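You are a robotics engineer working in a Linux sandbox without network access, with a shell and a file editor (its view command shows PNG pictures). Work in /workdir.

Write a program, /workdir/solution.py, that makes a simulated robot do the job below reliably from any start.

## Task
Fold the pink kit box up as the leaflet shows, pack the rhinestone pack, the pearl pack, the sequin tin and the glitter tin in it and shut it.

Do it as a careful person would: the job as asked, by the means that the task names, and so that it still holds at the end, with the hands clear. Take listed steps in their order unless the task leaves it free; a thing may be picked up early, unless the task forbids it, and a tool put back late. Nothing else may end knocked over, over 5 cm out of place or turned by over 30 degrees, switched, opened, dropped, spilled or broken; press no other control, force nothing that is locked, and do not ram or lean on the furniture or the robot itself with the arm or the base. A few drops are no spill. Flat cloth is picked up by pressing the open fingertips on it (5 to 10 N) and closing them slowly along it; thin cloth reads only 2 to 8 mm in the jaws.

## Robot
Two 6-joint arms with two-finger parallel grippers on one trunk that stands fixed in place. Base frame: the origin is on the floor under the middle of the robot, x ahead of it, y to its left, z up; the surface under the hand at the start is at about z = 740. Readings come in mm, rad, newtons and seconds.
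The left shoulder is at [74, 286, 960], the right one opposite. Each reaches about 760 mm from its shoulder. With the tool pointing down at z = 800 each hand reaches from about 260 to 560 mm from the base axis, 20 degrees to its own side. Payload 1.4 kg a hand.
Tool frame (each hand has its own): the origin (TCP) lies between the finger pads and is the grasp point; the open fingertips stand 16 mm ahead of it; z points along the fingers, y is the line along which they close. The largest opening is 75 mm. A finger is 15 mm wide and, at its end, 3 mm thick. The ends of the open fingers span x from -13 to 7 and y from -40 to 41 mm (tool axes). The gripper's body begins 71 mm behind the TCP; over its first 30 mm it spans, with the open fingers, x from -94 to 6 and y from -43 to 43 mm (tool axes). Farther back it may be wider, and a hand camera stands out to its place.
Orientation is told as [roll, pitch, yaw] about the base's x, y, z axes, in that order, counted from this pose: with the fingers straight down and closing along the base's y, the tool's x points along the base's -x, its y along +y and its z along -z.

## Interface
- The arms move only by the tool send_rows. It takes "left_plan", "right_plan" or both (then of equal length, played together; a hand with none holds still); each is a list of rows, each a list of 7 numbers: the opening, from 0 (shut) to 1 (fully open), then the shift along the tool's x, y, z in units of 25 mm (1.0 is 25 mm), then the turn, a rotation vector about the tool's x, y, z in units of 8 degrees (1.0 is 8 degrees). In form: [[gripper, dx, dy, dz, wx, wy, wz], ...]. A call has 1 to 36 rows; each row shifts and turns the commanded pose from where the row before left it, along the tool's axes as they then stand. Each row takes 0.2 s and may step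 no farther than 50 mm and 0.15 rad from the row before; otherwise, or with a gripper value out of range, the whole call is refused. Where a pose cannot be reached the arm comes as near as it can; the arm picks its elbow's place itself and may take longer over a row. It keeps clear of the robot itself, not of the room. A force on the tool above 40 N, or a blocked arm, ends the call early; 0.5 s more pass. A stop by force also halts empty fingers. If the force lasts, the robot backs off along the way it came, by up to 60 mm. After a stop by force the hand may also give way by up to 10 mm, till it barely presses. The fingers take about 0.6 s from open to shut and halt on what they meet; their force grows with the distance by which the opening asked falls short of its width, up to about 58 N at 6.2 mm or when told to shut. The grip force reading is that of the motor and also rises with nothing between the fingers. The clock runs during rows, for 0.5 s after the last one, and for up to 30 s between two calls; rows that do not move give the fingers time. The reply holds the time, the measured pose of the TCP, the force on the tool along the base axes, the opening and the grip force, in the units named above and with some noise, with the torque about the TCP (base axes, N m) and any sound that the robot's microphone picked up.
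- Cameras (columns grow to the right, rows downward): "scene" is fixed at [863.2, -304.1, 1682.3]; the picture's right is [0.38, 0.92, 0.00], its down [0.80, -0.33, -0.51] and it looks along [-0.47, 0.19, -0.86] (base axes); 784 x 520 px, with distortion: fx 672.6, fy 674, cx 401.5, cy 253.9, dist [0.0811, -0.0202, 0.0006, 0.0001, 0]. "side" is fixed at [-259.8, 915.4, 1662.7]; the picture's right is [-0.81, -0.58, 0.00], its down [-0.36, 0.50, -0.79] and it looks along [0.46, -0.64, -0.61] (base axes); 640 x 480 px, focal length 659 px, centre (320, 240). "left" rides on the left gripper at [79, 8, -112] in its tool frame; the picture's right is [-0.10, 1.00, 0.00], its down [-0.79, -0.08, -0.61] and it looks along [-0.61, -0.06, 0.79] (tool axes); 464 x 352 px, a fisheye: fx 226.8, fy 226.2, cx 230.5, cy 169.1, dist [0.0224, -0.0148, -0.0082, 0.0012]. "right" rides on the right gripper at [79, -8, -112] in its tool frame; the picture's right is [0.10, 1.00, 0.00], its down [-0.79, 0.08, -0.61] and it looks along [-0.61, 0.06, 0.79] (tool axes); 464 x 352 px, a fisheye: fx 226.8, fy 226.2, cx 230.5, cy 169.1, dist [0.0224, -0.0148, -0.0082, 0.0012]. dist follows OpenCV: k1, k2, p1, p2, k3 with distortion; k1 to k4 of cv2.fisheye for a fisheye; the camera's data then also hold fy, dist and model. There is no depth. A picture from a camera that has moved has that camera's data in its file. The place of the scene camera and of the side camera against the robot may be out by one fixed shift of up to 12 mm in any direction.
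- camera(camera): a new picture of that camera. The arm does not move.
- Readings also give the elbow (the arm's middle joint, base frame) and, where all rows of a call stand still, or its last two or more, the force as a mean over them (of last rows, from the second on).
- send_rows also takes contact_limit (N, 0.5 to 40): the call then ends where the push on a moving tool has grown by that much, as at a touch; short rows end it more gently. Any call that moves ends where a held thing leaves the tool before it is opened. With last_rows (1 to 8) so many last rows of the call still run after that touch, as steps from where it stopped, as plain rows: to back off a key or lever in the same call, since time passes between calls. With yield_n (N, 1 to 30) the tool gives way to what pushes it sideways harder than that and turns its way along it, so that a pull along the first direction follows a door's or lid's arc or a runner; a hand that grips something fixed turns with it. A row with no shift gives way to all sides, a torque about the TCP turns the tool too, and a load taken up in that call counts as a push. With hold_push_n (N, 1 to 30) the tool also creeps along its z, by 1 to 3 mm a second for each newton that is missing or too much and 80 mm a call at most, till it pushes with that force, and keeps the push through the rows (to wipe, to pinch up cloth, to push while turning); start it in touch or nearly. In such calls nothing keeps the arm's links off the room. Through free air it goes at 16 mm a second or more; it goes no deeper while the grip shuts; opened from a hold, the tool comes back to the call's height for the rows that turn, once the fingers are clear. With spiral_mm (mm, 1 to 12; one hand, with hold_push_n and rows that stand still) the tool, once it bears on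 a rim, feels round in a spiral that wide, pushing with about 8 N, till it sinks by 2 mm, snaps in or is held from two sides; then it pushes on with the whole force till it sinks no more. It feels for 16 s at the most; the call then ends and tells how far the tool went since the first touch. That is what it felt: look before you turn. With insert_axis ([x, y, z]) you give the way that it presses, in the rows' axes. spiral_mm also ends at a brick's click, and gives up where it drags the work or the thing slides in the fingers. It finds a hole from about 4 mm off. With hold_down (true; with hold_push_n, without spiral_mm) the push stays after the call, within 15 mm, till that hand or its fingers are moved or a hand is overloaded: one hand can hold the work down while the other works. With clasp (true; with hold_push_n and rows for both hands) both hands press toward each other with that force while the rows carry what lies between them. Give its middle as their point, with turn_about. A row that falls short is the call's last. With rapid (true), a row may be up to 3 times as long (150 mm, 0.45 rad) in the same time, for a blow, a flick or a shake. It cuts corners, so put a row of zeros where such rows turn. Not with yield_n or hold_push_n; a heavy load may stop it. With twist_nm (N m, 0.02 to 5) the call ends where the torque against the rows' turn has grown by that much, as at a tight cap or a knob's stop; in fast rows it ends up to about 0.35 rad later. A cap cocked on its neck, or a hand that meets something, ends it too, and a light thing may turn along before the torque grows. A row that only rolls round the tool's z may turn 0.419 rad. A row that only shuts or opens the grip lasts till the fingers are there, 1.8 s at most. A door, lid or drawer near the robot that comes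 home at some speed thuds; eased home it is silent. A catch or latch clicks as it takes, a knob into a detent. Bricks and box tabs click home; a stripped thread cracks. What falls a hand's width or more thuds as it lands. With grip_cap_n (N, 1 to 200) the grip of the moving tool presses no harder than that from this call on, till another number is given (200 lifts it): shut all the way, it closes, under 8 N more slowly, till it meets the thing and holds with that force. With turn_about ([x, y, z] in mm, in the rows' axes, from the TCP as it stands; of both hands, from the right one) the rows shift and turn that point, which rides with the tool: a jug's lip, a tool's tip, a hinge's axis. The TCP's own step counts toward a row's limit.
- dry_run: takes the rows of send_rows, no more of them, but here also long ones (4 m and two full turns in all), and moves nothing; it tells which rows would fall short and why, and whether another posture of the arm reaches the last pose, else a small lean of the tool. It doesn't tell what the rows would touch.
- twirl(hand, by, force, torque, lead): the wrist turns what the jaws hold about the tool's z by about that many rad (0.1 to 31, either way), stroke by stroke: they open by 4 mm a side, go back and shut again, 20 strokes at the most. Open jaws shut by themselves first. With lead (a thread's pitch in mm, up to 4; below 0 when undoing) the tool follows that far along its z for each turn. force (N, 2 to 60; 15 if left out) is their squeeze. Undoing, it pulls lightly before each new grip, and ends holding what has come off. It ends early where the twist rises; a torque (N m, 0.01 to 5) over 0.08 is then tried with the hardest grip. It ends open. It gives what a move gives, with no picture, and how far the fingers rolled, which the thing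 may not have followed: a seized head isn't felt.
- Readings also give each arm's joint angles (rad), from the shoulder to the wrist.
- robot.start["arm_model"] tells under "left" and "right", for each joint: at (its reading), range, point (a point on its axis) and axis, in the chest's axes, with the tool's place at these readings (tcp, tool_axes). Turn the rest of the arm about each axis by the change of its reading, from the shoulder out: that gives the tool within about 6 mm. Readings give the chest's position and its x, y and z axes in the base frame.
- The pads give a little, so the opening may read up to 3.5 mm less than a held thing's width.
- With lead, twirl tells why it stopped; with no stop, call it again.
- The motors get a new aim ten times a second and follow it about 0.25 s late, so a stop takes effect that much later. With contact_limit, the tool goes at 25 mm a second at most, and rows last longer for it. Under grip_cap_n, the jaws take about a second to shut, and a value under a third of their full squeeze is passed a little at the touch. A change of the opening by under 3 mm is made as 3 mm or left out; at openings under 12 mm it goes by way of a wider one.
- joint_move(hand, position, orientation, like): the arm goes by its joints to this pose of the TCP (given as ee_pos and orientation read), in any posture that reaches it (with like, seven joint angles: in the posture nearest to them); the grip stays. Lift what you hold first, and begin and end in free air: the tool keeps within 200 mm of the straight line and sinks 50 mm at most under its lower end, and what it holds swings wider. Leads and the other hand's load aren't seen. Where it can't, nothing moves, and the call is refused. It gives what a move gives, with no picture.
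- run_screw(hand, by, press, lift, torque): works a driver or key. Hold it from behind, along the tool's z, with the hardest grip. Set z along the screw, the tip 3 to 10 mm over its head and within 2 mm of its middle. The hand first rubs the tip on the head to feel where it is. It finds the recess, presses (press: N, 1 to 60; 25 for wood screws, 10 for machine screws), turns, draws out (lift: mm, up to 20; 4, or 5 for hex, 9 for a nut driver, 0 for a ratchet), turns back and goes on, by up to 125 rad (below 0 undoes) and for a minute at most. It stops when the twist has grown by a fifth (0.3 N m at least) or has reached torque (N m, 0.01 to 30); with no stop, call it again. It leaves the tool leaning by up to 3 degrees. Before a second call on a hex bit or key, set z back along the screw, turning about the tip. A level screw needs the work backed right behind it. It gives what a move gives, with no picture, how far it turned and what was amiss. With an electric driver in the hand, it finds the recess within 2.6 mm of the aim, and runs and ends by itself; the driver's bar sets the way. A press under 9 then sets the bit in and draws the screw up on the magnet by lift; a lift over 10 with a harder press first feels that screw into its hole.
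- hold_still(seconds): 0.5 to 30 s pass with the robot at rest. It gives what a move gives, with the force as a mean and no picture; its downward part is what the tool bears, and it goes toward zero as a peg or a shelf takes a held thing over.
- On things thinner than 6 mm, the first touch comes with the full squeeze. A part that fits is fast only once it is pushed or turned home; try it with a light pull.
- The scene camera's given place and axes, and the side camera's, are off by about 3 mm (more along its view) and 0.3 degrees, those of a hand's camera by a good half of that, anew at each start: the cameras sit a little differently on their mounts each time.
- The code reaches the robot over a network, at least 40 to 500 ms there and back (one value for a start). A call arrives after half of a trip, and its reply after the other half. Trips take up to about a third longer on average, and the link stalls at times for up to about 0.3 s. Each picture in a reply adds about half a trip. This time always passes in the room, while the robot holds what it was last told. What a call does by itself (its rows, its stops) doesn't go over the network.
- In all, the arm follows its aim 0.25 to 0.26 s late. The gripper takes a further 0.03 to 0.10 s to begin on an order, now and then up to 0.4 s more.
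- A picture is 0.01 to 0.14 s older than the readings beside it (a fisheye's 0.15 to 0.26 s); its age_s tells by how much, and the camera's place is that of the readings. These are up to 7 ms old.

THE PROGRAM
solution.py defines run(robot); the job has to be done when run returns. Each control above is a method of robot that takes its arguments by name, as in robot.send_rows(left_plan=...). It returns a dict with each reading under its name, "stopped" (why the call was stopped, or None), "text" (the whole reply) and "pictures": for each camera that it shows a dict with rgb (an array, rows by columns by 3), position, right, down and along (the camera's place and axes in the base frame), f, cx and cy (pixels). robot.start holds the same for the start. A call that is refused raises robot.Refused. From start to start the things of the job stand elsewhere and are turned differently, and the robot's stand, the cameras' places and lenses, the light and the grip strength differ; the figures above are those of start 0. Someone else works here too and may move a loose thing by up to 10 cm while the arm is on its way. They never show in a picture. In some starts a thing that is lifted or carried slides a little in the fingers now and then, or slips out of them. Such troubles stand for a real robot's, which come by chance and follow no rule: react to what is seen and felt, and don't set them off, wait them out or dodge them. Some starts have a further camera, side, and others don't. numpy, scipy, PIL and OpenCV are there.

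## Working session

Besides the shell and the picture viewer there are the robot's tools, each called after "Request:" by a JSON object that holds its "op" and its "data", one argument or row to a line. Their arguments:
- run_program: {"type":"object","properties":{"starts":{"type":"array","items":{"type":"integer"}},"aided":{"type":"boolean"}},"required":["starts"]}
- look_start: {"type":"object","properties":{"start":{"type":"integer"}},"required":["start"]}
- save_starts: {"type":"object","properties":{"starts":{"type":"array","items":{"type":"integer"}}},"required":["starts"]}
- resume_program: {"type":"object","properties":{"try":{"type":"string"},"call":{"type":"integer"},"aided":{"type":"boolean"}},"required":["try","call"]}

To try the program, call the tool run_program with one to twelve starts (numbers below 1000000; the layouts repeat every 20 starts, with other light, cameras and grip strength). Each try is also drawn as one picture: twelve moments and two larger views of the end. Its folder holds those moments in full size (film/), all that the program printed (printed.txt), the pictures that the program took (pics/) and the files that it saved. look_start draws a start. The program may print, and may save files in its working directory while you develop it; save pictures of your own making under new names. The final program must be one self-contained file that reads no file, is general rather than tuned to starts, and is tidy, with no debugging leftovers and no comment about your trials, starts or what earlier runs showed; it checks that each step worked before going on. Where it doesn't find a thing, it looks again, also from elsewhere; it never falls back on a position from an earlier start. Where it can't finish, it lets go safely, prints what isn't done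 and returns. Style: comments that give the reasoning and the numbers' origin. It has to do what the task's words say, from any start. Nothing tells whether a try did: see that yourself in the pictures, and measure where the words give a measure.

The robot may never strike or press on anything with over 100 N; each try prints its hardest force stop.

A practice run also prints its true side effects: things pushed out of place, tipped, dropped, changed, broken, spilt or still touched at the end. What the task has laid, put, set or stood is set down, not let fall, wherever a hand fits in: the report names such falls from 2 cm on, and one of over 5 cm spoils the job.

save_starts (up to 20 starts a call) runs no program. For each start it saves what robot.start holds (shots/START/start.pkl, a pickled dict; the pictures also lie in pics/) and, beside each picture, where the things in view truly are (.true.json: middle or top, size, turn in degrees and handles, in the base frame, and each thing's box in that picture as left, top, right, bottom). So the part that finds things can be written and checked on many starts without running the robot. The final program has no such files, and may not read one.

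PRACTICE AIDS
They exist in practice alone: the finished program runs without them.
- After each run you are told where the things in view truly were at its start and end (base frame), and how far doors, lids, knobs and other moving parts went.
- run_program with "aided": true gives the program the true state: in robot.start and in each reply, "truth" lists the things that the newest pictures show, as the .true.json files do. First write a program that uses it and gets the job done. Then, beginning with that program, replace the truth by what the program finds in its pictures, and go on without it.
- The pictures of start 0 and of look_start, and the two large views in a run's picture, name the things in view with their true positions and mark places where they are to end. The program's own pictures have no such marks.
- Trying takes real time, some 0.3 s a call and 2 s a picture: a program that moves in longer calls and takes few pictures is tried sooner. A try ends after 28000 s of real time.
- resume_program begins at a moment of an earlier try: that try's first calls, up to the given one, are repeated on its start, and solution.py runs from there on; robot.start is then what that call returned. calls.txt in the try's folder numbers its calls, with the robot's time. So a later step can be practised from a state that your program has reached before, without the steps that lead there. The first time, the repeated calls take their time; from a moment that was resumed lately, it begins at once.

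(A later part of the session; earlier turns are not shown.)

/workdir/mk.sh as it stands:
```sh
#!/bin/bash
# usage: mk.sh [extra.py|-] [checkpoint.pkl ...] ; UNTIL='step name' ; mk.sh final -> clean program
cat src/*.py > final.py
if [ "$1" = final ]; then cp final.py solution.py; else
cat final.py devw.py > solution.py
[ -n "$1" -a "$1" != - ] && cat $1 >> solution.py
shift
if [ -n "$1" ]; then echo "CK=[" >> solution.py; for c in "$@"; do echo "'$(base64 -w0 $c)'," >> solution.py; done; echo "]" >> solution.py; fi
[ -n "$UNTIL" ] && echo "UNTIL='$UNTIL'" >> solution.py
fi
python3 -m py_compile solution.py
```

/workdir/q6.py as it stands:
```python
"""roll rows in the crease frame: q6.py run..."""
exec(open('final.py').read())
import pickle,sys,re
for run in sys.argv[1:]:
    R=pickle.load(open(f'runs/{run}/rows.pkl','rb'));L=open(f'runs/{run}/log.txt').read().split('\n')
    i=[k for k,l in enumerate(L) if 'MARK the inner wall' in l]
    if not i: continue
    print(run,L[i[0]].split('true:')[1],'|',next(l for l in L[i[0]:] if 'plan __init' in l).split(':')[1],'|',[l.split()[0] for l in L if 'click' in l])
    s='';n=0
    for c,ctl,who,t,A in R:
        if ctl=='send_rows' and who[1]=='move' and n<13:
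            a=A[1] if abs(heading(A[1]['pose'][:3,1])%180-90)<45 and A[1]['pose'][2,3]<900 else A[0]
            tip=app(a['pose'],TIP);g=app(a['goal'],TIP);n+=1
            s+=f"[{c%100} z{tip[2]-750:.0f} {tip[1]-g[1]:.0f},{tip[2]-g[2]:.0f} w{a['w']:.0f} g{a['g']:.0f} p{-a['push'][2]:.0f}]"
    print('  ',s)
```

Request:
{"op": "resume_program", "data": {
  "try": "066_start71",
  "call": 436,
  "aided": true
}}

```text
start 71: the program ran to its end; ended at 1219 s after 60 calls; force stops 0; side effects: none; picture: runs/070_start71/film.png
truly, at the start (base frame, mm): pink kit box middle [324.0, 164.0, 750.0], turned 0.0 degrees; rhinestone pack middle [209.0, -123.0, 758.0], turned 90.0 degrees; pink kit box inside top [324.0, 165.0, 752.0], turned 0.0 degrees; pearl pack middle [244.0, -227.0, 758.0], turned 128.0 degrees; sequin tin middle [465.0, -60.0, 758.0], turned 7.0 degrees; glitter tin middle [196.0, -34.0, 758.0], turned -149.0 degrees; teal project board middle [324.0, 165.0, 744.0], turned -90.0 degrees; pink kit box front wall middle [323.0, 50.0, 750.0], turned to -0.0 degrees (shut 90.0, open 0.0); pink kit box left side middle [216.0, 164.0, 750.0], turned to -0.0 degrees (shut 90.0, open 0.0); pink kit box wall top middle [323.0, 20.0, 750.0], turned to -0.0 degrees (shut 90.0, open 0.0); pink kit box right side middle [432.0, 163.0, 750.0], turned to -0.0 degrees (shut 90.0, open 0.0); pink kit box left front ear middle [215.0, 52.0, 750.0], turned to -0.0 degrees (shut 90.0, open 0.0); pink kit box back wall middle [325.0, 277.0, 750.0], turned to -0.0 degrees (shut 90.0, open 0.0); pink kit box right front ear middle [431.0, 50.0, 750.0], turned to -0.0 degrees (shut 90.0, open 0.0); pink kit box inner wall middle [323.0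, -9.0, 750.0], turned to -0.0 degrees (shut 90.0, open 0.0); pink kit box left back ear middle [217.0, 277.0, 750.0], turned to 0.0 degrees (shut 90.0, open 0.0)
truly, at the end (base frame, mm): pink kit box middle [371.0, 182.0, 750.0], turned 0.0 degrees; rhinestone pack middle [209.0, -123.0, 758.0], turned 90.0 degrees; pink kit box inside top [371.0, 184.0, 752.0], turned 0.0 degrees; pearl pack middle [244.0, -227.0, 758.0], turned 128.0 degrees; sequin tin middle [466.0, -60.0, 758.0], turned 7.0 degrees; glitter tin middle [450.0, -173.0, 758.0], turned 141.0 degrees; pink kit box wall top middle [371.0, 99.0, 804.0], turned to 80.1 degrees (shut 90.0, open 0.0); pink kit box left back ear middle [318.0, 264.0, 777.0], turned to 93.4 degrees (shut 90.0, open 0.0); pink kit box inner wall middle [371.0, 103.0, 779.0], turned to 99.0 degrees (shut 90.0, open 0.0); pink kit box left front ear middle [319.0, 99.0, 777.0], turned to 89.6 degrees (shut 90.0, open 0.0); pink kit box front wall middle [371.0, 96.0, 777.0], turned to 89.6 degrees (shut 90.0, open 0.0); pink kit box left side middle [289.0, 182.0, 777.0], turned to 90.1 degrees (shut 90.0, open 0.0); pink kit box right front ear middle [424.0, 99.0, 778.0], turned to 89.6 degrees (shut 90.0, open 0.0); pink kit box back wall middle [370.0, 296.0, 751.0], turned to 0.0 degrees (shut 90.0, open 0.0); teal project board middle [324.0, 165.0, 744.0], turned -90.0 degrees; pink kit box right back ear middle [423.0, 262.0, 778.0], turned to 97.2 degrees (shut 90.0, open 0.0)
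truly, parts that move: pink kit box front wall turns from 90 (shut) to 0 (open) degrees: -0 at the start, -0 to 90.7 on the way, 89.6 at the end; pink kit box left side turns from 90 (shut) to 0 (open) degrees: -0 at the start, -0 to 91.6 on the way, 90.1 at the end; pink kit box wall top turns from 90 (shut) to 0 (open) degrees: -0 at the start, -0 to 92 on the way, 80.1 at the end; pink kit box right side turns from 90 (shut) to 0 (open) degrees: -0 at the start, -0 to 89.2 on the way, 88.8 at the end; pink kit box left front ear turns from 90 (shut) to 0 (open) degrees: -0 at the start, -0 to 97.7 on the way, 89.6 at the end; pink kit box back wall turns from 90 (shut) to 0 (open) degrees: -0 at the start, -0.2 to 0.5 on the way, 0 at the end; pink kit box right front ear turns from 90 (shut) to 0 (open) degrees: -0 at the start, -0 to 94.9 on the way, 89.6 at the end; pink kit box inner wall turns from 90 (shut) to 0 (open) degrees: -0 at the start, -0 to 111 on the way, 99 at the end
```

```bash
cd /workdir; cut -c1-200 runs/070_start71/log.txt
```

```text
[436 0s]  plan __init__: r 16 -1 20 right side
[447 1099s] STOP stopped in row 4 (right hand): the held thing left the tool; the commanded pose is now the measured one @ move<over<EXTRA<run
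[454 1134s] over 90.0 69.9 110.2 tab(-6.5,1.9) tip(-8,6,2) w8.7 g34 S 88.3 88.6 89.6 89.6 B [374.0, 180.0, 750.0] 0
[462 1151s] L45 look_at (367,171,0) e(-0,0,0) fw=53/52 wt=53/50 iw=63/64 ls=85/85 rs=89/86
[463 1151s] free 52.2 50.0 64.4 tab(-21.0,61.1)  S 84.7 86.2 87.6 89.5 B [374.0, 180.0, 750.0] 0
[463 1151s]  plan __init__: r 15 -1 20 left side
[469 1179s] (-72, 42, 0, 75, 5, 0) 90.5 48.5 63.1 tab(-55.3,37.5) tip(-79,12,49) w75.0 g0 S 89.9 86.0 90.2 92.2? B [370.0, 180.0, 750.0] 0
[471 1182s] (-70, 58, -10, 74, 5, 0) 90.5 48.5 63.1 tab(-55.3,37.5) tip(-77,10,62) w75.0 g0 S 89.9 86.0 90.3 92.2? B [370.0, 181.0, 750.0] 0
[473 1184s] (-48, 56, -12, 52, 5, 0) 90.5 48.5 63.1 tab(-55.3,37.5) tip(-55,10,58) w51.9 g2 S 89.8 86.0 92.3 92.2? B [371.0, 183.0, 750.0] 0
[475 1186s] (-34, 53, -12, 38, 5, 0) 90.5 48.5 63.1 tab(-55.3,37.5) tip(-41,10,55) w38.1 g1 S 90.0 86.0 92.9 92.2? B [371.0, 184.0, 751.0] 0
[477 1189s] (-29, 30, 0, 36, 0, 7) 88.5 71.4 91.6 tab(-22.2,4.7) tip(-22,3,14) w34.9 g1 S 90.0 88.9 89.5 92.2? B [371.0, 184.0, 750.0] 0
[479 1191s] (-26, 12, 0, 30, 0, 7) 89.0 75.8 93.9 tab(-16.3,2.4) tip(-18,-0,1) w29.1 g0 S 90.0 88.8 89.6 92.2? B [371.0, 183.0, 750.0] 0
[481 1194s] (-16, 6, 0, 19, 0, 4) 89.0 75.6 94.5 tab(-15.9,2.3) tip(-18,1,1) w19.6 g1 S 90.0 88.8 89.6 92.2? B [371.0, 183.0, 750.0] 0
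[483 1196s] (-4, 6, 0, 0, 0, 3) 90.0 69.1 111.0 tab(-6.4,2.0) tip(-9,1,2) w8.3 g55 S 89.9 88.3 89.6 89.6 B [371.0, 183.0, 751.0] 0
[486 1201s] (-10, 16, 0, 14) 89.4 71.0 103.0 tab(-12.2,2.2) tip(-14,4,13) w13.8 g1 S 90.0 88.2 89.6 89.7? B [371.0, 183.0, 751.0] 0
[488 1203s] (-10, 38, 0, 14) 89.3 70.0 101.6 tab(-14.4,2.6) tip(-13,6,29) w13.9 g1 S 91.6 88.1 89.6 89.7? B [370.0, 183.0, 753.0] 2
[490 1206s] (-8, 38, 0, 8) 90.0 69.2 110.7 tab(-6.6,2.0) tip(-9,6,31) w9.2 g8 S 91.6 88.3 89.6 89.7? B [371.0, 183.0, 753.0] 2
[491 1209s] heard click, click
[492 1209s] (-8, 22, 0, 8, 0, 14) 89.6 80.8 99.5 tab(-6.6,0.7) tip(-7,4,18) w9.4 g9 S 90.1 88.8 89.6 89.6 B [371.0, 183.0, 750.0] 0
[496 1218s] end 89.6 80.1 99.0 tab(-7.7,0.8)  S 90.1 88.8? 89.6 89.6 B [371.0, 182.0, 750.0] 0
```

```bash
cd /workdir; ./mk.sh
```

```text
(no output)
```

Request:
{"op": "run_program", "data": {
  "starts": [60,62,69,70,75,76,77,91],
  "aided": true
}}

```text
start 60: the program ran to its end; ended at 1883 s after 888 calls; force stops 0; side effects: none; picture: runs/071_start60/film.png
truly, at the start (base frame, mm): pink kit box middle [410.0, 119.0, 750.0], turned 3.0 degrees; rhinestone pack middle [325.0, -286.0, 758.0], turned 16.0 degrees; pink kit box inside top [410.0, 121.0, 752.0], turned 3.0 degrees; pearl pack middle [462.0, -312.0, 758.0], turned 48.0 degrees; sequin tin middle [332.0, -145.0, 758.0], turned 22.0 degrees; glitter tin middle [333.0, -395.0, 755.0], turned -139.0 degrees; pink kit box left front ear middle [308.0, 1.0, 750.0], turned to -0.0 degrees (shut 90.0, open 0.0); pink kit box left side middle [302.0, 113.0, 750.0], turned to -0.0 degrees (shut 90.0, open 0.0); teal project board middle [375.0, 58.0, 744.0], turned -89.0 degrees; pink kit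 box front wall middle [416.0, 6.0, 750.0], turned to -0.0 degrees (shut 90.0, open 0.0); pink kit box wall top middle [418.0, -24.0, 750.0], turned to 0.0 degrees (shut 90.0, open 0.0); pink kit box left back ear middle [297.0, 226.0, 750.0], turned to 0.0 degrees (shut 90.0, open 0.0); pink kit box inner wall middle [419.0, -53.0, 750.0], turned to 0.0 degrees (shut 90.0, open 0.0); pink kit box back wall middle [404.0, 232.0, 750.0], turned to -0.0 degrees (shut 90.0, open 0.0); pink kit box right front ear middle [524.0, 12.0, 750.0], turned to -0.0 degrees (shut 90.0, open 0.0); pink kit box right side middle [518.0, 125.0, 750.0], turned to 0.0 degrees (shut 90.0, open 0.0)
truly, at the end (base frame, mm): pink kit box middle [366.0, 78.0, 750.0], turned 5.0 degrees; rhinestone pack middle [338.0, 43.0, 761.0], turned -174.0 degrees; pink kit box inside top [366.0, 79.0, 752.0], turned 5.0 degrees; pearl pack middle [331.0, 112.0, 761.0], turned -174.0 degrees; sequin tin middle [391.0, 113.0, 761.0], turned -93.0 degrees; pink t-shirt middle [437.0, 640.0, 762.0], its own corners (two of the hem, then the upper outer ends) [[386.0, 617.0, 743.0], [441.0, 646.0, 742.0], [469.0, 578.0, 741.0], [393.0, 755.0, 741.0]], the middle of its top edge [482.0, 675.0, 742.0], 22% lying open; pink kit box back wall middle [358.0, 165.0, 777.0], turned to 87.8 degrees (shut 90.0, open 0.0); pink kit box left back ear middle [306.0, 156.0, 777.0], turned to 89.7 degrees (shut 90.0, open 0.0); pink kit box right back ear middle [410.0, 166.0, 777.0], turned to 89.5 degrees (shut 90.0, open 0.0); pink kit box lid middle [365.0, 85.0, 800.0], turned to 94.6 degrees (shut 90.0, open 0.0); pink kit box left lid wing middle [289.0, 75.0, 779.0], turned to 89.3 degrees (shut 90.0, open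 0.0); pink kit box left side middle [285.0, 70.0, 777.0], turned to 89.7 degrees (shut 90.0, open 0.0); pink kit box wall top middle [374.0, -6.0, 804.0], turned to 78.2 degrees (shut 90.0, open 0.0); pink kit box front wall middle [374.0, -9.0, 777.0], turned to 89.6 degrees (shut 90.0, open 0.0); pink kit box right lid wing middle [442.0, 89.0, 779.0], turned to 91.7 degrees (shut 90.0, open 0.0); pink kit box inner wall middle [374.0, -2.0, 779.0], turned to 100.9 degrees (shut 90.0, open 0.0)
truly, parts that move: pink kit box left front ear turns from 90 (shut) to 0 (open) degrees: -0 at the start, -12.4 to 148.8 on the way, 89.6 at the end; pink kit box left side turns from 90 (shut) to 0 (open) degrees: -0 at the start, -0 to 140.6 on the way, 89.7 at the end; pink kit box front wall turns from 90 (shut) to 0 (open) degrees: -0 at the start, -0.1 to 90.6 on the way, 89.6 at the end; pink kit box wall top turns from 90 (shut) to 0 (open) degrees: 0 at the start, -0.3 to 93.5 on the way, 78.2 at the end; pink kit box left back ear turns from 90 (shut) to 0 (open) degrees: 0 at the start, -12.3 to 158.8 on the way, 89.7 at the end; pink kit box inner wall turns from 90 (shut) to 0 (open) degrees: 0 at the start, 0 to 109.1 on the way, 100.9 at the end; pink kit box back wall turns from 90 (shut) to 0 (open) degrees: -0 at the start, -1.8 to 90.6 on the way, 87.8 at the end; pink kit box right front ear turns from 90 (shut) to 0 (open) degrees: -0 at the start, -24 to 151.9 on the way, 89.6 at the end
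[885 1873s] ALL DONE

start 62: the program ran to its end; ended at 2315 s after 1088 calls; force stops 0; side effects: none; picture: runs/071_start62/film.png
truly, at the start (base frame, mm): pink kit box middle [435.0, 95.0, 750.0], turned 1.0 degrees; rhinestone pack middle [433.0, -180.0, 758.0], turned 103.0 degrees; pink kit box inside top [435.0, 97.0, 752.0], turned 1.0 degrees; pearl pack middle [596.0, -248.0, 758.0], turned 6.0 degrees; sequin tin middle [570.0, -108.0, 758.0], turned 125.0 degrees; glitter tin middle [520.0, -332.0, 758.0], turned 0.0 degrees; pink kit box left side middle [327.0, 94.0, 750.0], turned to -0.0 degrees (shut 90.0, open 0.0); pink kit box left front ear middle [328.0, -19.0, 750.0], turned to -0.0 degrees (shut 90.0, open 0.0); pink kit box inner wall middle [437.0, -77.0, 750.0], turned to -0.0 degrees (shut 90.0, open 0.0); pink kit box left back ear middle [326.0, 207.0, 750.0], turned to 0.0 degrees (shut 90.0, open 0.0); pink kit box wall top middle [437.0, -48.0, 750.0], turned to -0.0 degrees (shut 90.0, open 0.0); teal project board middle [435.0, 97.0, 744.0], turned -89.0 degrees; pink kit box front wall middle [436.0, -18.0, 750.0], turned to -0.0 degrees (shut 90.0, open 0.0); pink kit box back wall middle [434.0, 208.0, 750.0], turned to -0.0 degrees (shut 90.0, open 0.0); pink kit box left lid wing middle [335.0, 319.0, 750.0], turned to 0.0 degrees (shut 90.0, open 0.0); pink kit box right front ear middle [544.0, -16.0, 750.0], turned to -0.0 degrees (shut 90.0, open 0.0)
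truly, at the end (base frame, mm): pink kit box middle [366.0, 51.0, 750.0], turned 6.0 degrees; pink kit box inside top [365.0, 53.0, 752.0], turned 6.0 degrees; pink kit box back wall middle [356.0, 138.0, 777.0], turned to 87.8 degrees (shut 90.0, open 0.0); pink kit box right back ear middle [409.0, 140.0, 777.0], turned to 89.5 degrees (shut 90.0, open 0.0); pink kit box wall top middle [375.0, -32.0, 804.0], turned to 79.4 degrees (shut 90.0, open 0.0); pink t-shirt middle [487.0, 690.0, 762.0], its own corners (two of the hem, then the upper outer ends) [[436.0, 667.0, 743.0], [491.0, 696.0, 742.0], [519.0, 628.0, 741.0], [443.0, 805.0, 741.0]], the middle of its top edge [532.0, 725.0, 742.0], 22% lying open; pink kit box front wall middle [375.0, -35.0, 777.0], turned to 89.6 degrees (shut 90.0, open 0.0); pink kit box inner wall middle [374.0, -28.0, 779.0], turned to 99.7 degrees (shut 90.0, open 0.0); pink kit box lid flap middle [374.0, -23.0, 775.0], turned to 85.3 degrees (shut 90.0, open 0.0); pink kit box lid middle [365.0, 58.0, 800.0], turned to 94.5 degrees (shut 90.0, open 0.0); teal project board middle [434.0, 97.0, 744.0], turned -89.0 degrees; pink kit box left lid wing middle [288.0, 47.0, 779.0], turned to 88.1 degrees (shut 90.0, open 0.0); pink kit box left side middle [284.0, 43.0, 777.0], turned to 89.7 degrees (shut 90.0, open 0.0); pink kit box right lid wing middle [441.0, 64.0, 779.0], turned to 92.4 degrees (shut 90.0, open 0.0); pink kit box right side middle [447.0, 60.0, 777.0], turned to 89.7 degrees (shut 90.0, open 0.0)
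truly, parts that move: pink kit box left side turns from 90 (shut) to 0 (open) degrees: -0 at the start, -0 to 136.7 on the way, 89.7 at the end; pink kit box left front ear turns from 90 (shut) to 0 (open) degrees: -0 at the start, -4.6 to 158.3 on the way, 89.6 at the end; pink kit box inner wall turns from 90 (shut) to 0 (open) degrees: -0 at the start, -0 to 111.1 on the way, 99.7 at the end; pink kit box left back ear turns from 90 (shut) to 0 (open) degrees: 0 at the start, -4.6 to 156.5 on the way, 89.9 at the end; pink kit box wall top turns from 90 (shut) to 0 (open) degrees: -0 at the start, -0.4 to 92.5 on the way, 79.4 at the end; pink kit box front wall turns from 90 (shut) to 0 (open) degrees: -0 at the start, -0 to 90.9 on the way, 89.6 at the end; pink kit box back wall turns from 90 (shut) to 0 (open) degrees: -0 at the start, -1.7 to 90.5 on the way, 87.8 at the end; pink kit box left lid wing turns from 90 (shut) to 0 (open) degrees: 0 at the start, 0 to 148.2 on the way, 88.1 at the end
[1085 2306s] ALL DONE

start 69: the program ran to its end; ended at 2120 s after 960 calls; force stops 1, the hardest at 40 N; side effects: none; picture: runs/071_start69/film.png
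truly, at the start (base frame, mm): pink kit box middle [380.0, 204.0, 750.0], turned 0.0 degrees; rhinestone pack middle [255.0, -89.0, 758.0], turned 27.0 degrees; pink kit box inside top [380.0, 205.0, 752.0], turned 0.0 degrees; pearl pack middle [447.0, -211.0, 758.0], turned -174.0 degrees; sequin tin middle [256.0, -172.0, 758.0], turned 64.0 degrees; glitter tin middle [374.0, -170.0, 758.0], turned 103.0 degrees; pink kit box left front ear middle [271.0, 92.0, 750.0], turned to -0.0 degrees (shut 90.0, open 0.0); pink kit box wall top middle [379.0, 61.0, 750.0], turned to -0.0 degrees (shut 90.0, open 0.0); pink kit box front wall middle [379.0, 90.0, 750.0], turned to -0.0 degrees (shut 90.0, open 0.0); pink kit box inner wall middle [379.0, 31.0, 750.0], turned to -0.0 degrees (shut 90.0, open 0.0); pink kit box left side middle [272.0, 204.0, 750.0], turned to -0.0 degrees (shut 90.0, open 0.0); teal project board middle [380.0, 205.0, 744.0], turned -90.0 degrees; pink kit box right front ear middle [487.0, 91.0, 750.0], turned to -0.0 degrees (shut 90.0, open 0.0); pink kit box left back ear middle [272.0, 317.0, 750.0], turned to 0.0 degrees (shut 90.0, open 0.0); pink kit box right side middle [488.0, 203.0, 750.0], turned to -0.0 degrees (shut 90.0, open 0.0); pink kit box back wall middle [380.0, 317.0, 750.0], turned to -0.0 degrees (shut 90.0, open 0.0)
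truly, at the end (base frame, mm): pink kit box middle [398.0, 49.0, 750.0], turned 12.0 degrees; rhinestone pack middle [419.0, 92.0, 761.0], turned 12.0 degrees; pink kit box inside top [398.0, 51.0, 752.0], turned 12.0 degrees; pearl pack middle [373.0, 12.0, 761.0], turned 11.0 degrees; sequin tin middle [433.0, 30.0, 761.0], turned 45.0 degrees; teal project board middle [380.0, 205.0, 744.0], turned -90.0 degrees; pink kit box back wall middle [380.0, 135.0, 777.0], turned to 87.7 degrees (shut 90.0, open 0.0); pink kit box left back ear middle [329.0, 120.0, 777.0], turned to 89.5 degrees (shut 90.0, open 0.0); pink kit box right back ear middle [432.0, 141.0, 777.0], turned to 89.5 degrees (shut 90.0, open 0.0); pink kit box wall top middle [415.0, -33.0, 804.0], turned to 81.4 degrees (shut 90.0, open 0.0); pink kit box front wall middle [416.0, -36.0, 777.0], turned to 89.5 degrees (shut 90.0, open 0.0); pink kit box inner wall middle [414.0, -29.0, 778.0], turned to 97.7 degrees (shut 90.0, open 0.0); pink kit box lid middle [396.0, 56.0, 800.0], turned to 94.6 degrees (shut 90.0, open 0.0); pink kit box left lid wing middle [322.0, 38.0, 779.0], turned to 90.7 degrees (shut 90.0, open 0.0); pink kit box right lid wing middle [473.0, 69.0, 779.0], turned to 88.8 degrees (shut 90.0, open 0.0); pink kit box left side middle [318.0, 32.0, 777.0], turned to 89.7 degrees (shut 90.0, open 0.0)
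truly, parts that move: pink kit box left front ear turns from 90 (shut) to 0 (open) degrees: -0 at the start, -8.3 to 157.8 on the way, 90 at the end; pink kit box wall top turns from 90 (shut) to 0 (open) degrees: -0 at the start, -0.3 to 94.4 on the way, 81.4 at the end; pink kit box front wall turns from 90 (shut) to 0 (open) degrees: -0 at the start, -0.2 to 90.9 on the way, 89.5 at the end; pink kit box inner wall turns from 90 (shut) to 0 (open) degrees: -0 at the start, -0 to 109 on the way, 97.7 at the end; pink kit box left side turns from 90 (shut) to 0 (open) degrees: -0 at the start, -0 to 138.7 on the way, 89.7 at the end; pink kit box right front ear turns from 90 (shut) to 0 (open) degrees: -0 at the start, -19.6 to 156.3 on the way, 90 at the end; pink kit box left back ear turns from 90 (shut) to 0 (open) degrees: 0 at the start, -8.3 to 157.2 on the way, 89.5 at the end; pink kit box right side turns from 90 (shut) to 0 (open) degrees: -0 at the start, -0 to 143.2 on the way, 89.7 at the end
[957 2105s] ALL DONE

start 70: the program ran to its end; ended at 2372 s after 1080 calls; force stops 0; side effects: none; picture: runs/071_start70/film.png
truly, at the start (base frame, mm): pink kit box middle [385.0, 66.0, 750.0], turned -1.0 degrees; rhinestone pack middle [365.0, -179.0, 758.0], turned 112.0 degrees; pink kit box inside top [385.0, 67.0, 752.0], turned -1.0 degrees; pearl pack middle [265.0, -118.0, 758.0], turned -83.0 degrees; sequin tin middle [279.0, -210.0, 758.0], turned -78.0 degrees; glitter tin middle [260.0, -299.0, 758.0], turned 15.0 degrees; pink kit box left side middle [277.0, 67.0, 750.0], turned to -0.0 degrees (shut 90.0, open 0.0); pink kit box left front ear middle [275.0, -46.0, 750.0], turned to -0.0 degrees (shut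 90.0, open 0.0); pink kit box front wall middle [383.0, -48.0, 750.0], turned to -0.0 degrees (shut 90.0, open 0.0); teal project board middle [385.0, 67.0, 744.0], turned -91.0 degrees; pink kit box wall top middle [383.0, -78.0, 750.0], turned to -0.0 degrees (shut 90.0, open 0.0); pink kit box inner wall middle [382.0, -107.0, 750.0], turned to -0.0 degrees (shut 90.0, open 0.0); pink kit box left back ear middle [278.0, 180.0, 750.0], turned to 0.0 degrees (shut 90.0, open 0.0); pink kit box back wall middle [386.0, 179.0, 750.0], turned to -0.0 degrees (shut 90.0, open 0.0); pink kit box right front ear middle [491.0, -49.0, 750.0], turned to -0.0 degrees (shut 90.0, open 0.0); pink kit box right side middle [493.0, 64.0, 750.0], turned to -0.0 degrees (shut 90.0, open 0.0)
truly, at the end (base frame, mm): pink kit box middle [387.0, 68.0, 750.0], turned 1.0 degrees; rhinestone pack middle [359.0, 36.0, 761.0], turned -179.0 degrees; pink kit box inside top [387.0, 69.0, 752.0], turned 1.0 degrees; pearl pack middle [418.0, 114.0, 761.0], turned -179.0 degrees; pink t-shirt middle [436.0, 640.0, 762.0], its own corners (two of the hem, then the upper outer ends) [[386.0, 617.0, 743.0], [441.0, 646.0, 742.0], [469.0, 578.0, 741.0], [393.0, 755.0, 741.0]], the middle of its top edge [482.0, 675.0, 742.0], 22% lying open; pink kit box left back ear middle [334.0, 151.0, 777.0], turned to 89.5 degrees (shut 90.0, open 0.0); pink kit box back wall middle [386.0, 155.0, 777.0], turned to 87.7 degrees (shut 90.0, open 0.0); pink kit box right back ear middle [439.0, 152.0, 777.0], turned to 89.5 degrees (shut 90.0, open 0.0); pink kit box wall top middle [388.0, -16.0, 804.0], turned to 81.2 degrees (shut 90.0, open 0.0); pink kit box left lid wing middle [310.0, 71.0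, 779.0], turned to 89.3 degrees (shut 90.0, open 0.0); pink kit box lid middle [387.0, 75.0, 800.0], turned to 94.6 degrees (shut 90.0, open 0.0); pink kit box front wall middle [388.0, -19.0, 777.0], turned to 89.5 degrees (shut 90.0, open 0.0); pink kit box left side middle [306.0, 67.0, 777.0], turned to 89.7 degrees (shut 90.0, open 0.0); pink kit box inner wall middle [388.0, -12.0, 778.0], turned to 98.0 degrees (shut 90.0, open 0.0); teal project board middle [385.0, 67.0, 744.0], turned -91.0 degrees; pink kit box right lid wing middle [465.0, 73.0, 779.0], turned to 88.2 degrees (shut 90.0, open 0.0)
truly, parts that move: pink kit box left side turns from 90 (shut) to 0 (open) degrees: -0 at the start, -0 to 140.5 on the way, 89.7 at the end; pink kit box left front ear turns from 90 (shut) to 0 (open) degrees: -0 at the start, -12.1 to 154.7 on the way, 89.6 at the end; pink kit box front wall turns from 90 (shut) to 0 (open) degrees: -0 at the start, -0.2 to 90.6 on the way, 89.5 at the end; pink kit box wall top turns from 90 (shut) to 0 (open) degrees: -0 at the start, -0.2 to 96.1 on the way, 81.2 at the end; pink kit box inner wall turns from 90 (shut) to 0 (open) degrees: -0 at the start, -0 to 110 on the way, 98 at the end; pink kit box left back ear turns from 90 (shut) to 0 (open) degrees: 0 at the start, -12.1 to 157.9 on the way, 89.5 at the end; pink kit box back wall turns from 90 (shut) to 0 (open) degrees: -0 at the start, -1.7 to 90.6 on the way, 87.7 at the end; pink kit box right front ear turns from 90 (shut) to 0 (open) degrees: -0 at the start, -12.3 to 146.2 on the way, 89.6 at the end
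[1077 2361s] ALL DONE

start 75: the program ran to its end; ended at 2217 s after 930 calls; force stops 2, the hardest at 40 N; side effects: none; picture: runs/071_start75/film.png
truly, at the start (base frame, mm): pink kit box middle [384.0, 194.0, 750.0], turned 0.0 degrees; rhinestone pack middle [464.0, -261.0, 755.0], turned -58.0 degrees; pink kit box inside top [384.0, 195.0, 752.0], turned 0.0 degrees; pearl pack middle [342.0, -219.0, 758.0], turned 148.0 degrees; sequin tin middle [516.0, -17.0, 758.0], turned -41.0 degrees; glitter tin middle [284.0, -95.0, 758.0], turned 142.0 degrees; pink kit box left front ear middle [275.0, 81.0, 750.0], turned to -0.0 degrees (shut 90.0, open 0.0); pink kit box left side middle [275.0, 194.0, 750.0], turned to -0.0 degrees (shut 90.0, open 0.0); pink kit box front wall middle [383.0, 80.0, 750.0], turned to -0.0 degrees (shut 90.0, open 0.0); pink kit box wall top middle [383.0, 51.0, 750.0], turned to -0.0 degrees (shut 90.0, open 0.0); teal project board middle [384.0, 195.0, 744.0], turned -90.0 degrees; pink kit box inner wall middle [383.0, 21.0, 750.0], turned to 0.0 degrees (shut 90.0, open 0.0); pink kit box left back ear middle [276.0, 306.0, 750.0], turned to 0.0 degrees (shut 90.0, open 0.0); pink kit box right front ear middle [491.0, 81.0, 750.0], turned to -0.0 degrees (shut 90.0, open 0.0); pink kit box back wall middle [384.0, 307.0, 750.0], turned to -0.0 degrees (shut 90.0, open 0.0); pink kit box right side middle [492.0, 193.0, 750.0], turned to -0.0 degrees (shut 90.0, open 0.0)
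truly, at the end (base frame, mm): pink kit box middle [374.0, 60.0, 750.0], turned 6.0 degrees; rhinestone pack middle [344.0, 30.0, 761.0], turned 6.0 degrees; pink kit box inside top [374.0, 62.0, 752.0], turned 6.0 degrees; pearl pack middle [334.0, 97.0, 761.0], turned -174.0 degrees; sequin tin middle [399.0, 103.0, 761.0], turned -94.0 degrees; glitter tin middle [405.0, 41.0, 761.0], turned -150.0 degrees; teal project board middle [384.0, 195.0, 744.0], turned -90.0 degrees; pink kit box back wall middle [366.0, 147.0, 777.0], turned to 87.9 degrees (shut 90.0, open 0.0); pink kit box left back ear middle [314.0, 137.0, 777.0], turned to 91.2 degrees (shut 90.0, open 0.0); pink kit box right back ear middle [419.0, 148.0, 777.0], turned to 91.1 degrees (shut 90.0, open 0.0); pink kit box lid middle [374.0, 67.0, 800.0], turned to 94.4 degrees (shut 90.0, open 0.0); pink kit box wall top middle [383.0, -23.0, 804.0], turned to 79.1 degrees (shut 90.0, open 0.0); pink kit box left lid wing middle [298.0, 57.0, 779.0], turned to 92.3 degrees (shut 90.0, open 0.0); pink kit box front wall middle [383.0, -26.0, 777.0], turned to 89.6 degrees (shut 90.0, open 0.0); pink kit box left side middle [293.0, 52.0, 777.0], turned to 89.7 degrees (shut 90.0, open 0.0); pink kit box inner wall middle [382.0, -19.0, 779.0], turned to 100.0 degrees (shut 90.0, open 0.0)
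truly, parts that move: pink kit box left front ear turns from 90 (shut) to 0 (open) degrees: -0 at the start, -11.6 to 158.3 on the way, 90 at the end; pink kit box left side turns from 90 (shut) to 0 (open) degrees: -0 at the start, -0 to 140.2 on the way, 89.7 at the end; pink kit box front wall turns from 90 (shut) to 0 (open) degrees: -0 at the start, -0.1 to 90.6 on the way, 89.6 at the end; pink kit box wall top turns from 90 (shut) to 0 (open) degrees: -0 at the start, -0.4 to 95.8 on the way, 79.1 at the end; pink kit box inner wall turns from 90 (shut) to 0 (open) degrees: 0 at the start, 0 to 110.7 on the way, 100 at the end; pink kit box left back ear turns from 90 (shut) to 0 (open) degrees: 0 at the start, -11.5 to 155.8 on the way, 91.2 at the end; pink kit box right front ear turns from 90 (shut) to 0 (open) degrees: -0 at the start, -22.6 to 147.6 on the way, 89.6 at the end; pink kit box back wall turns from 90 (shut) to 0 (open) degrees: -0 at the start, -1.2 to 90.5 on the way, 87.9 at the end
[927 2206s] ALL DONE

start 76: the program ran to its end; ended at 2260 s after 1014 calls; force stops 1, the hardest at 40 N; side effects: none; picture: runs/071_start76/film.png
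truly, at the start (base frame, mm): pink kit box middle [446.0, 139.0, 750.0], turned -3.0 degrees; rhinestone pack middle [332.0, -138.0, 758.0], turned 150.0 degrees; pink kit box inside top [446.0, 141.0, 752.0], turned -3.0 degrees; pearl pack middle [547.0, -125.0, 758.0], turned -88.0 degrees; sequin tin middle [463.0, -104.0, 758.0], turned 135.0 degrees; glitter tin middle [320.0, -41.0, 758.0], turned 156.0 degrees; pink kit box left side middle [337.0, 144.0, 750.0], turned to -0.0 degrees (shut 90.0, open 0.0); pink kit box left back ear middle [343.0, 257.0, 750.0], turned to 0.0 degrees (shut 90.0, open 0.0); pink kit box left front ear middle [332.0, 32.0, 750.0], turned to -0.0 degrees (shut 90.0, open 0.0); teal project board middle [425.0, 100.0, 744.0], turned -90.0 degrees; pink kit box back wall middle [451.0, 252.0, 750.0], turned to -0.0 degrees (shut 90.0, open 0.0); pink kit box front wall middle [440.0, 26.0, 750.0], turned to -0.0 degrees (shut 90.0, open 0.0); pink kit box left lid wing middle [359.0, 368.0, 750.0], turned to 0.0 degrees (shut 90.0, open 0.0); pink kit box wall top middle [438.0, -4.0, 750.0], turned to -0.0 degrees (shut 90.0, open 0.0); pink kit box inner wall middle [437.0, -33.0, 750.0], turned to 0.0 degrees (shut 90.0, open 0.0); pink kit box lid middle [457.0, 360.0, 750.0], turned to 0.0 degrees (shut 90.0, open 0.0)
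truly, at the end (base frame, mm): pink kit box middle [352.0, 77.0, 750.0], turned 5.0 degrees; rhinestone pack middle [378.0, 123.0, 761.0], turned -175.0 degrees; pink kit box inside top [352.0, 79.0, 752.0], turned 5.0 degrees; pearl pack middle [316.0, 114.0, 761.0], turned 4.0 degrees; sequin tin middle [326.0, 44.0, 761.0], turned -160.0 degrees; glitter tin middle [387.0, 50.0, 761.0], turned -110.0 degrees; pink kit box back wall middle [345.0, 165.0, 777.0], turned to 87.7 degrees (shut 90.0, open 0.0); pink kit box left back ear middle [293.0, 156.0, 777.0], turned to 89.5 degrees (shut 90.0, open 0.0); pink kit box right back ear middle [398.0, 165.0, 777.0], turned to 89.5 degrees (shut 90.0, open 0.0); pink kit box lid middle [352.0, 84.0, 800.0], turned to 94.6 degrees (shut 90.0, open 0.0); pink t-shirt middle [486.0, 690.0, 762.0], its own corners (two of the hem, then the upper outer ends) [[436.0, 667.0, 743.0], [491.0, 696.0, 742.0], [519.0, 628.0, 741.0], [443.0, 805.0, 741.0]], the middle of its top edge [532.0, 725.0, 742.0], 22% lying open; pink kit box left lid wing middle [275.0, 75.0, 779.0], turned to 88.1 degrees (shut 90.0, open 0.0); pink kit box left side middle [271.0, 70.0, 777.0], turned to 89.8 degrees (shut 90.0, open 0.0); pink kit box right lid wing middle [428.0, 88.0, 779.0], turned to 91.9 degrees (shut 90.0, open 0.0); teal project board middle [424.0, 99.0, 744.0], turned -90.0 degrees; pink kit box right side middle [434.0, 84.0, 777.0], turned to 89.7 degrees (shut 90.0, open 0.0)
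truly, parts that move: pink kit box left side turns from 90 (shut) to 0 (open) degrees: -0 at the start, -0 to 136.5 on the way, 89.8 at the end; pink kit box left back ear turns from 90 (shut) to 0 (open) degrees: 0 at the start, -4.1 to 163.5 on the way, 89.5 at the end; pink kit box left front ear turns from 90 (shut) to 0 (open) degrees: -0 at the start, -4.1 to 156 on the way, 89.6 at the end; pink kit box back wall turns from 90 (shut) to 0 (open) degrees: -0 at the start, -3.3 to 90.5 on the way, 87.7 at the end; pink kit box front wall turns from 90 (shut) to 0 (open) degrees: -0 at the start, -0 to 91.2 on the way, 89.6 at the end; pink kit box left lid wing turns from 90 (shut) to 0 (open) degrees: 0 at the start, 0 to 148.3 on the way, 88.1 at the end; pink kit box wall top turns from 90 (shut) to 0 (open) degrees: -0 at the start, -0.4 to 80.7 on the way, 76.1 at the end; pink kit box inner wall turns from 90 (shut) to 0 (open) degrees: 0 at the start, 0 to 113.4 on the way, 102.9 at the end
[1011 2249s] ALL DONE

start 77: the program ran to its end; ended at 2077 s after 1013 calls; force stops 0; side effects: none; picture: runs/071_start77/film.png
truly, at the start (base frame, mm): pink kit box middle [430.0, 88.0, 750.0], turned 0.0 degrees; rhinestone pack middle [417.0, -209.0, 758.0], turned -67.0 degrees; pink kit box inside top [430.0, 90.0, 752.0], turned 0.0 degrees; pearl pack middle [392.0, -367.0, 755.0], turned -145.0 degrees; sequin tin middle [514.0, -203.0, 758.0], turned -36.0 degrees; glitter tin middle [295.0, -295.0, 758.0], turned 129.0 degrees; pink kit box left side middle [322.0, 88.0, 750.0], turned to -0.0 degrees (shut 90.0, open 0.0); pink kit box left front ear middle [322.0, -24.0, 750.0], turned to -0.0 degrees (shut 90.0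, open 0.0); pink kit box left back ear middle [322.0, 201.0, 750.0], turned to 0.0 degrees (shut 90.0, open 0.0); teal project board middle [430.0, 90.0, 744.0], turned -90.0 degrees; pink kit box front wall middle [430.0, -25.0, 750.0], turned to -0.0 degrees (shut 90.0, open 0.0); pink kit box wall top middle [430.0, -55.0, 750.0], turned to -0.0 degrees (shut 90.0, open 0.0); pink kit box inner wall middle [430.0, -84.0, 750.0], turned to 0.0 degrees (shut 90.0, open 0.0); pink kit box back wall middle [430.0, 202.0, 750.0], turned to -0.0 degrees (shut 90.0, open 0.0); pink kit box right side middle [538.0, 89.0, 750.0], turned to -0.0 degrees (shut 90.0, open 0.0); pink kit box right front ear middle [538.0, -24.0, 750.0], turned to -0.0 degrees (shut 90.0, open 0.0)
truly, at the end (base frame, mm): pink kit box middle [375.0, 36.0, 750.0], turned 5.0 degrees; pink kit box inside top [375.0, 38.0, 752.0], turned 5.0 degrees; pink kit box back wall middle [367.0, 124.0, 777.0], turned to 87.7 degrees (shut 90.0, open 0.0); pink kit box wall top middle [383.0, -47.0, 804.0], turned to 79.1 degrees (shut 90.0, open 0.0); pink kit box front wall middle [383.0, -50.0, 777.0], turned to 89.6 degrees (shut 90.0, open 0.0); pink kit box right back ear middle [419.0, 124.0, 777.0], turned to 89.5 degrees (shut 90.0, open 0.0); pink t-shirt middle [486.0, 690.0, 762.0], its own corners (two of the hem, then the upper outer ends) [[436.0, 667.0, 743.0], [491.0, 696.0, 742.0], [519.0, 628.0, 741.0], [443.0, 805.0, 741.0]], the middle of its top edge [532.0, 725.0, 742.0], 22% lying open; pink kit box inner wall middle [382.0, -43.0, 779.0], turned to 100.0 degrees (shut 90.0, open 0.0); pink kit box lid flap middle [382.0, -38.0, 775.0], turned to 85.2 degrees (shut 90.0, open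 0.0); teal project board middle [430.0, 90.0, 744.0], turned -90.0 degrees; pink kit box lid middle [374.0, 43.0, 800.0], turned to 94.6 degrees (shut 90.0, open 0.0); pink kit box left lid wing middle [297.0, 34.0, 779.0], turned to 88.6 degrees (shut 90.0, open 0.0); pink kit box left side middle [294.0, 29.0, 777.0], turned to 89.7 degrees (shut 90.0, open 0.0); pink kit box right lid wing middle [451.0, 48.0, 779.0], turned to 90.2 degrees (shut 90.0, open 0.0); pink kit box right side middle [456.0, 44.0, 777.0], turned to 89.7 degrees (shut 90.0, open 0.0)
truly, parts that move: pink kit box left side turns from 90 (shut) to 0 (open) degrees: -0 at the start, -0 to 140.2 on the way, 89.7 at the end; pink kit box left front ear turns from 90 (shut) to 0 (open) degrees: -0 at the start, -11.5 to 162 on the way, 90 at the end; pink kit box left back ear turns from 90 (shut) to 0 (open) degrees: 0 at the start, -11.5 to 161.6 on the way, 89.6 at the end; pink kit box front wall turns from 90 (shut) to 0 (open) degrees: -0 at the start, -0 to 90.9 on the way, 89.6 at the end; pink kit box wall top turns from 90 (shut) to 0 (open) degrees: -0 at the start, -0.4 to 91.8 on the way, 79.1 at the end; pink kit box inner wall turns from 90 (shut) to 0 (open) degrees: 0 at the start, 0 to 111.4 on the way, 100 at the end; pink kit box back wall turns from 90 (shut) to 0 (open) degrees: -0 at the start, -4.6 to 90.6 on the way, 87.7 at the end; pink kit box right side turns from 90 (shut) to 0 (open) degrees: -0 at the start, -0 to 144.2 on the way, 89.7 at the end
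[1010 2068s] ALL DONE

start 91: the program ran to its end; ended at 2405 s after 1047 calls; force stops 0; side effects: none; picture: runs/071_start91/film.png
truly, at the start (base frame, mm): pink kit box middle [324.0, 164.0, 750.0], turned 0.0 degrees; rhinestone pack middle [209.0, -123.0, 758.0], turned 90.0 degrees; pink kit box inside top [324.0, 165.0, 752.0], turned 0.0 degrees; pearl pack middle [244.0, -227.0, 758.0], turned 128.0 degrees; sequin tin middle [465.0, -60.0, 758.0], turned 7.0 degrees; glitter tin middle [196.0, -34.0, 758.0], turned -149.0 degrees; pink kit box inner wall middle [323.0, -9.0, 750.0], turned to -0.0 degrees (shut 90.0, open 0.0); pink kit box left front ear middle [215.0, 52.0, 750.0], turned to -0.0 degrees (shut 90.0, open 0.0); pink kit box front wall middle [323.0, 50.0, 750.0], turned to -0.0 degrees (shut 90.0, open 0.0); pink kit box wall top middle [323.0, 20.0, 750.0], turned to -0.0 degrees (shut 90.0, open 0.0); pink kit box left side middle [216.0, 164.0, 750.0], turned to -0.0 degrees (shut 90.0, open 0.0); teal project board middle [324.0, 165.0, 744.0], turned -90.0 degrees; pink kit box right front ear middle [431.0, 50.0, 750.0], turned to -0.0 degrees (shut 90.0, open 0.0); pink kit box right side middle [432.0, 163.0, 750.0], turned to -0.0 degrees (shut 90.0, open 0.0); pink kit box left back ear middle [217.0, 277.0, 750.0], turned to 0.0 degrees (shut 90.0, open 0.0); pink kit box back wall middle [325.0, 277.0, 750.0], turned to -0.0 degrees (shut 90.0, open 0.0)
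truly, at the end (base frame, mm): pink kit box middle [398.0, 67.0, 750.0], turned -1.0 degrees; rhinestone pack middle [367.0, 36.0, 761.0], turned -2.0 degrees; pink kit box inside top [398.0, 68.0, 752.0], turned -1.0 degrees; pearl pack middle [429.0, 47.0, 761.0], turned 175.0 degrees; sequin tin middle [366.0, 108.0, 761.0], turned 155.0 degrees; glitter tin middle [427.0, 106.0, 761.0], turned 112.0 degrees; pink kit box left back ear middle [347.0, 151.0, 777.0], turned to 89.5 degrees (shut 90.0, open 0.0); teal project board middle [324.0, 165.0, 744.0], turned -90.0 degrees; pink kit box back wall middle [400.0, 154.0, 777.0], turned to 87.7 degrees (shut 90.0, open 0.0); pink kit box right back ear middle [452.0, 149.0, 777.0], turned to 89.6 degrees (shut 90.0, open 0.0); pink kit box left lid wing middle [321.0, 73.0, 779.0], turned to 91.4 degrees (shut 90.0, open 0.0); pink kit box left front ear middle [344.0, -16.0, 777.0], turned to 89.6 degrees (shut 90.0, open 0.0); pink kit box wall top middle [396.0, -17.0, 804.0], turned to 79.9 degrees (shut 90.0, open 0.0); pink kit box left side middle [316.0, 68.0, 777.0], turned to 89.8 degrees (shut 90.0, open 0.0); pink kit box lid middle [398.0, 74.0, 800.0], turned to 94.6 degrees (shut 90.0, open 0.0); pink kit box front wall middle [396.0, -20.0, 777.0], turned to 89.6 degrees (shut 90.0, open 0.0)
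truly, parts that move: pink kit box inner wall turns from 90 (shut) to 0 (open) degrees: -0 at the start, -0 to 111.1 on the way, 99.2 at the end; pink kit box left front ear turns from 90 (shut) to 0 (open) degrees: -0 at the start, -13.4 to 155.2 on the way, 89.6 at the end; pink kit box front wall turns from 90 (shut) to 0 (open) degrees: -0 at the start, -0 to 90.7 on the way, 89.6 at the end; pink kit box wall top turns from 90 (shut) to 0 (open) degrees: -0 at the start, -0.4 to 93.1 on the way, 79.9 at the end; pink kit box left side turns from 90 (shut) to 0 (open) degrees: -0 at the start, -0 to 141.1 on the way, 89.8 at the end; pink kit box right front ear turns from 90 (shut) to 0 (open) degrees: -0 at the start, -17 to 161.1 on the way, 89.6 at the end; pink kit box right side turns from 90 (shut) to 0 (open) degrees: -0 at the start, -0 to 144 on the way, 89.7 at the end; pink kit box left back ear turns from 90 (shut) to 0 (open) degrees: 0 at the start, -13.3 to 157.4 on the way, 89.5 at the end
[1044 2393s] ALL DONE
```

```bash
cd /workdir; for s in 60 62 69 70 75 76 77 91; do echo "== $s"; grep -E "letting|putting|REFUSED|STOP|heard|NO$|TILT" runs/071_start$s/log.txt | grep -v "left the tool" | cut -c1-190; done; python3 q6.py 071_start76; grep -E "MARK" runs/071_start76/log.txt | cut -c1-160
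```

```text
== 60
[467 1014s] heard click, click
== 62
[4 9s] find pearl find_b NO
[4 9s] find sequi find_b NO
[4 9s] find glitt find_b NO
[130 185s] find sequi find_t NO
[138 198s] find glitt find_t NO
[278 498s] find rhine bring NO
[278 498s] find sequi bring NO
[278 498s] find glitt bring NO
[410 768s] find rhine bring NO
[410 768s] find sequi bring NO
[410 768s] find glitt bring NO
[602 1297s] heard click, click
[940 1964s] find rhine find_t NO
[971 2038s] find pearl find_t NO
[991 2078s] find sequi find_t NO
[1011 2118s] find glitt find_t NO
== 69
[511 1131s] heard click, click
[679 1456s] STOP stopped in row 8 (left hand): the force on the tool passed its limit at 40 N (the readings are from after the stop); the commanded pose is now the measured one @ bend_over<f
== 70
[533 1202s] heard click, click
== 75
[194 364s] STOP stopped in row 7 (left hand): the force on the tool passed its limit at 40 N (the readings are from after the stop); the commanded pose is now the measured one @ bend_over<fo
[508 1233s] heard click, click
[645 1527s] STOP stopped in row 5 (left hand): the force on the tool passed its limit at 40 N (the readings are from after the stop); the commanded pose is now the measured one @ bend_over<f
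[759 1786s] STOP stopped in row 2 (left hand): the arm was blocked (hand on something outside); the commanded pose is now the measured one @ bend_over<fold<fold_<raise_flap
== 76
[197 322s] STOP stopped in row 8 (left hand): the force on the tool passed its limit at 40 N (the readings are from after the stop); the commanded pose is now the measured one @ bend_over<fo
[259 492s] letting go: the left arm does not reach [422. 178. 773.]
[541 1255s] heard click, click
[871 1919s] STOP stopped in row 5 (left hand): the arm was blocked (hand on something outside); the commanded pose is now the measured one @ bend_over<fold<fold_<raise_flap
== 77
[543 1126s] heard click, click
[868 1749s] STOP stopped in row 3 (left hand): the arm was blocked (hand on something outside); the commanded pose is now the measured one @ bend_over<fold<fold_<raise_flap
== 91
[562 1321s] heard click, click
[979 2211s] letting go: no arm can bring the lid over
071_start76  fw50 wt9 iw3 ls81 lfe93 lbe97 rs74 rfe98 rbe92 |  r 8 -1 10 right side | ['[541']
   [85 z73 3,4 w65 g0 p0][86 z68 -1,3 w65 g0 p2][87 z56 -1,4 w65 g0 p4][88 z50 1,9 w54 g0 p6][89 z47 -0,6 w54 g0 p9][90 z1 -1,-31 w37 g1 p10][91 z0 -1,-14 w30 g7 p10][92 z1 -0,-7 w19 g5 p7][96 z1 -2,-7 w8 g46 p3][98 z10 -1,-8 w14 g1 p-0][99 z26 1,-14 w14 g2 p-0][0 z27 -1,-13 w9 g8 p-0][1 z7 -3,-17 w9 g9 p14]
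[120 177s] MARK making room true: 
[120 177s] MARK the sides true: 
[384 736s] MARK the ears true: ls80 rs85
[457 1047s] MARK the front wall true: ls77 lfe93 lbe97 rs74 rfe98 rbe92
[475 1107s] MARK the inner wall true: fw50 wt9 iw3 ls81 lfe93 lbe97 rs74 rfe98 rbe92
[550 1275s] MARK the lid flap true: fw90 wt78 iw101 ls89 lfe90 lbe97 rs89 rfe90 rbe92
[633 1441s] MARK the left lid wing true: fw90 wt78 iw101 lf67 ls89 lfe90 lbe97 rs89 rfe90 rbe91
[737 1655s] MARK the right lid wing true: fw90 wt78 iw101 lf66 ls90 lfe90 lbe96 llw88 rs89 rfe90 rbe91
[894 1962s] MARK packing the rhinestone pack true: fw90 wt78 iw101 lf66 ls90 lfe90 lbe96 llw88 rs89 rfe90 rbe91 rlw92
[909 1997s] MARK packing the pearl pack true: fw90 wt78 iw101 lf66 ls90 lfe90 lbe96 llw88 rs89 rfe90 rbe91 rlw92
[924 2029s] MARK packing the sequin tin true: fw90 wt78 iw101 lf66 ls90 lfe90 lbe96 llw88 rs89 rfe90 rbe91 rlw92
[939 2061s] MARK packing the glitter tin true: fw90 wt78 iw101 lf66 ls90 lfe90 lbe96 llw88 rs89 rfe90 rbe91 rlw92
[954 2094s] MARK shutting the lid true: fw90 wt78 iw101 lf66 ls90 lfe90 lbe96 llw88 rs89 rfe90 rbe91 rlw92
[1014 2259s] MARK end true: fw90 wt76 iw103 bw88 lid95 lf85 ls90 lfe90 lbe90 llw88 rs90 rfe90 rbe90 rlw92
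```

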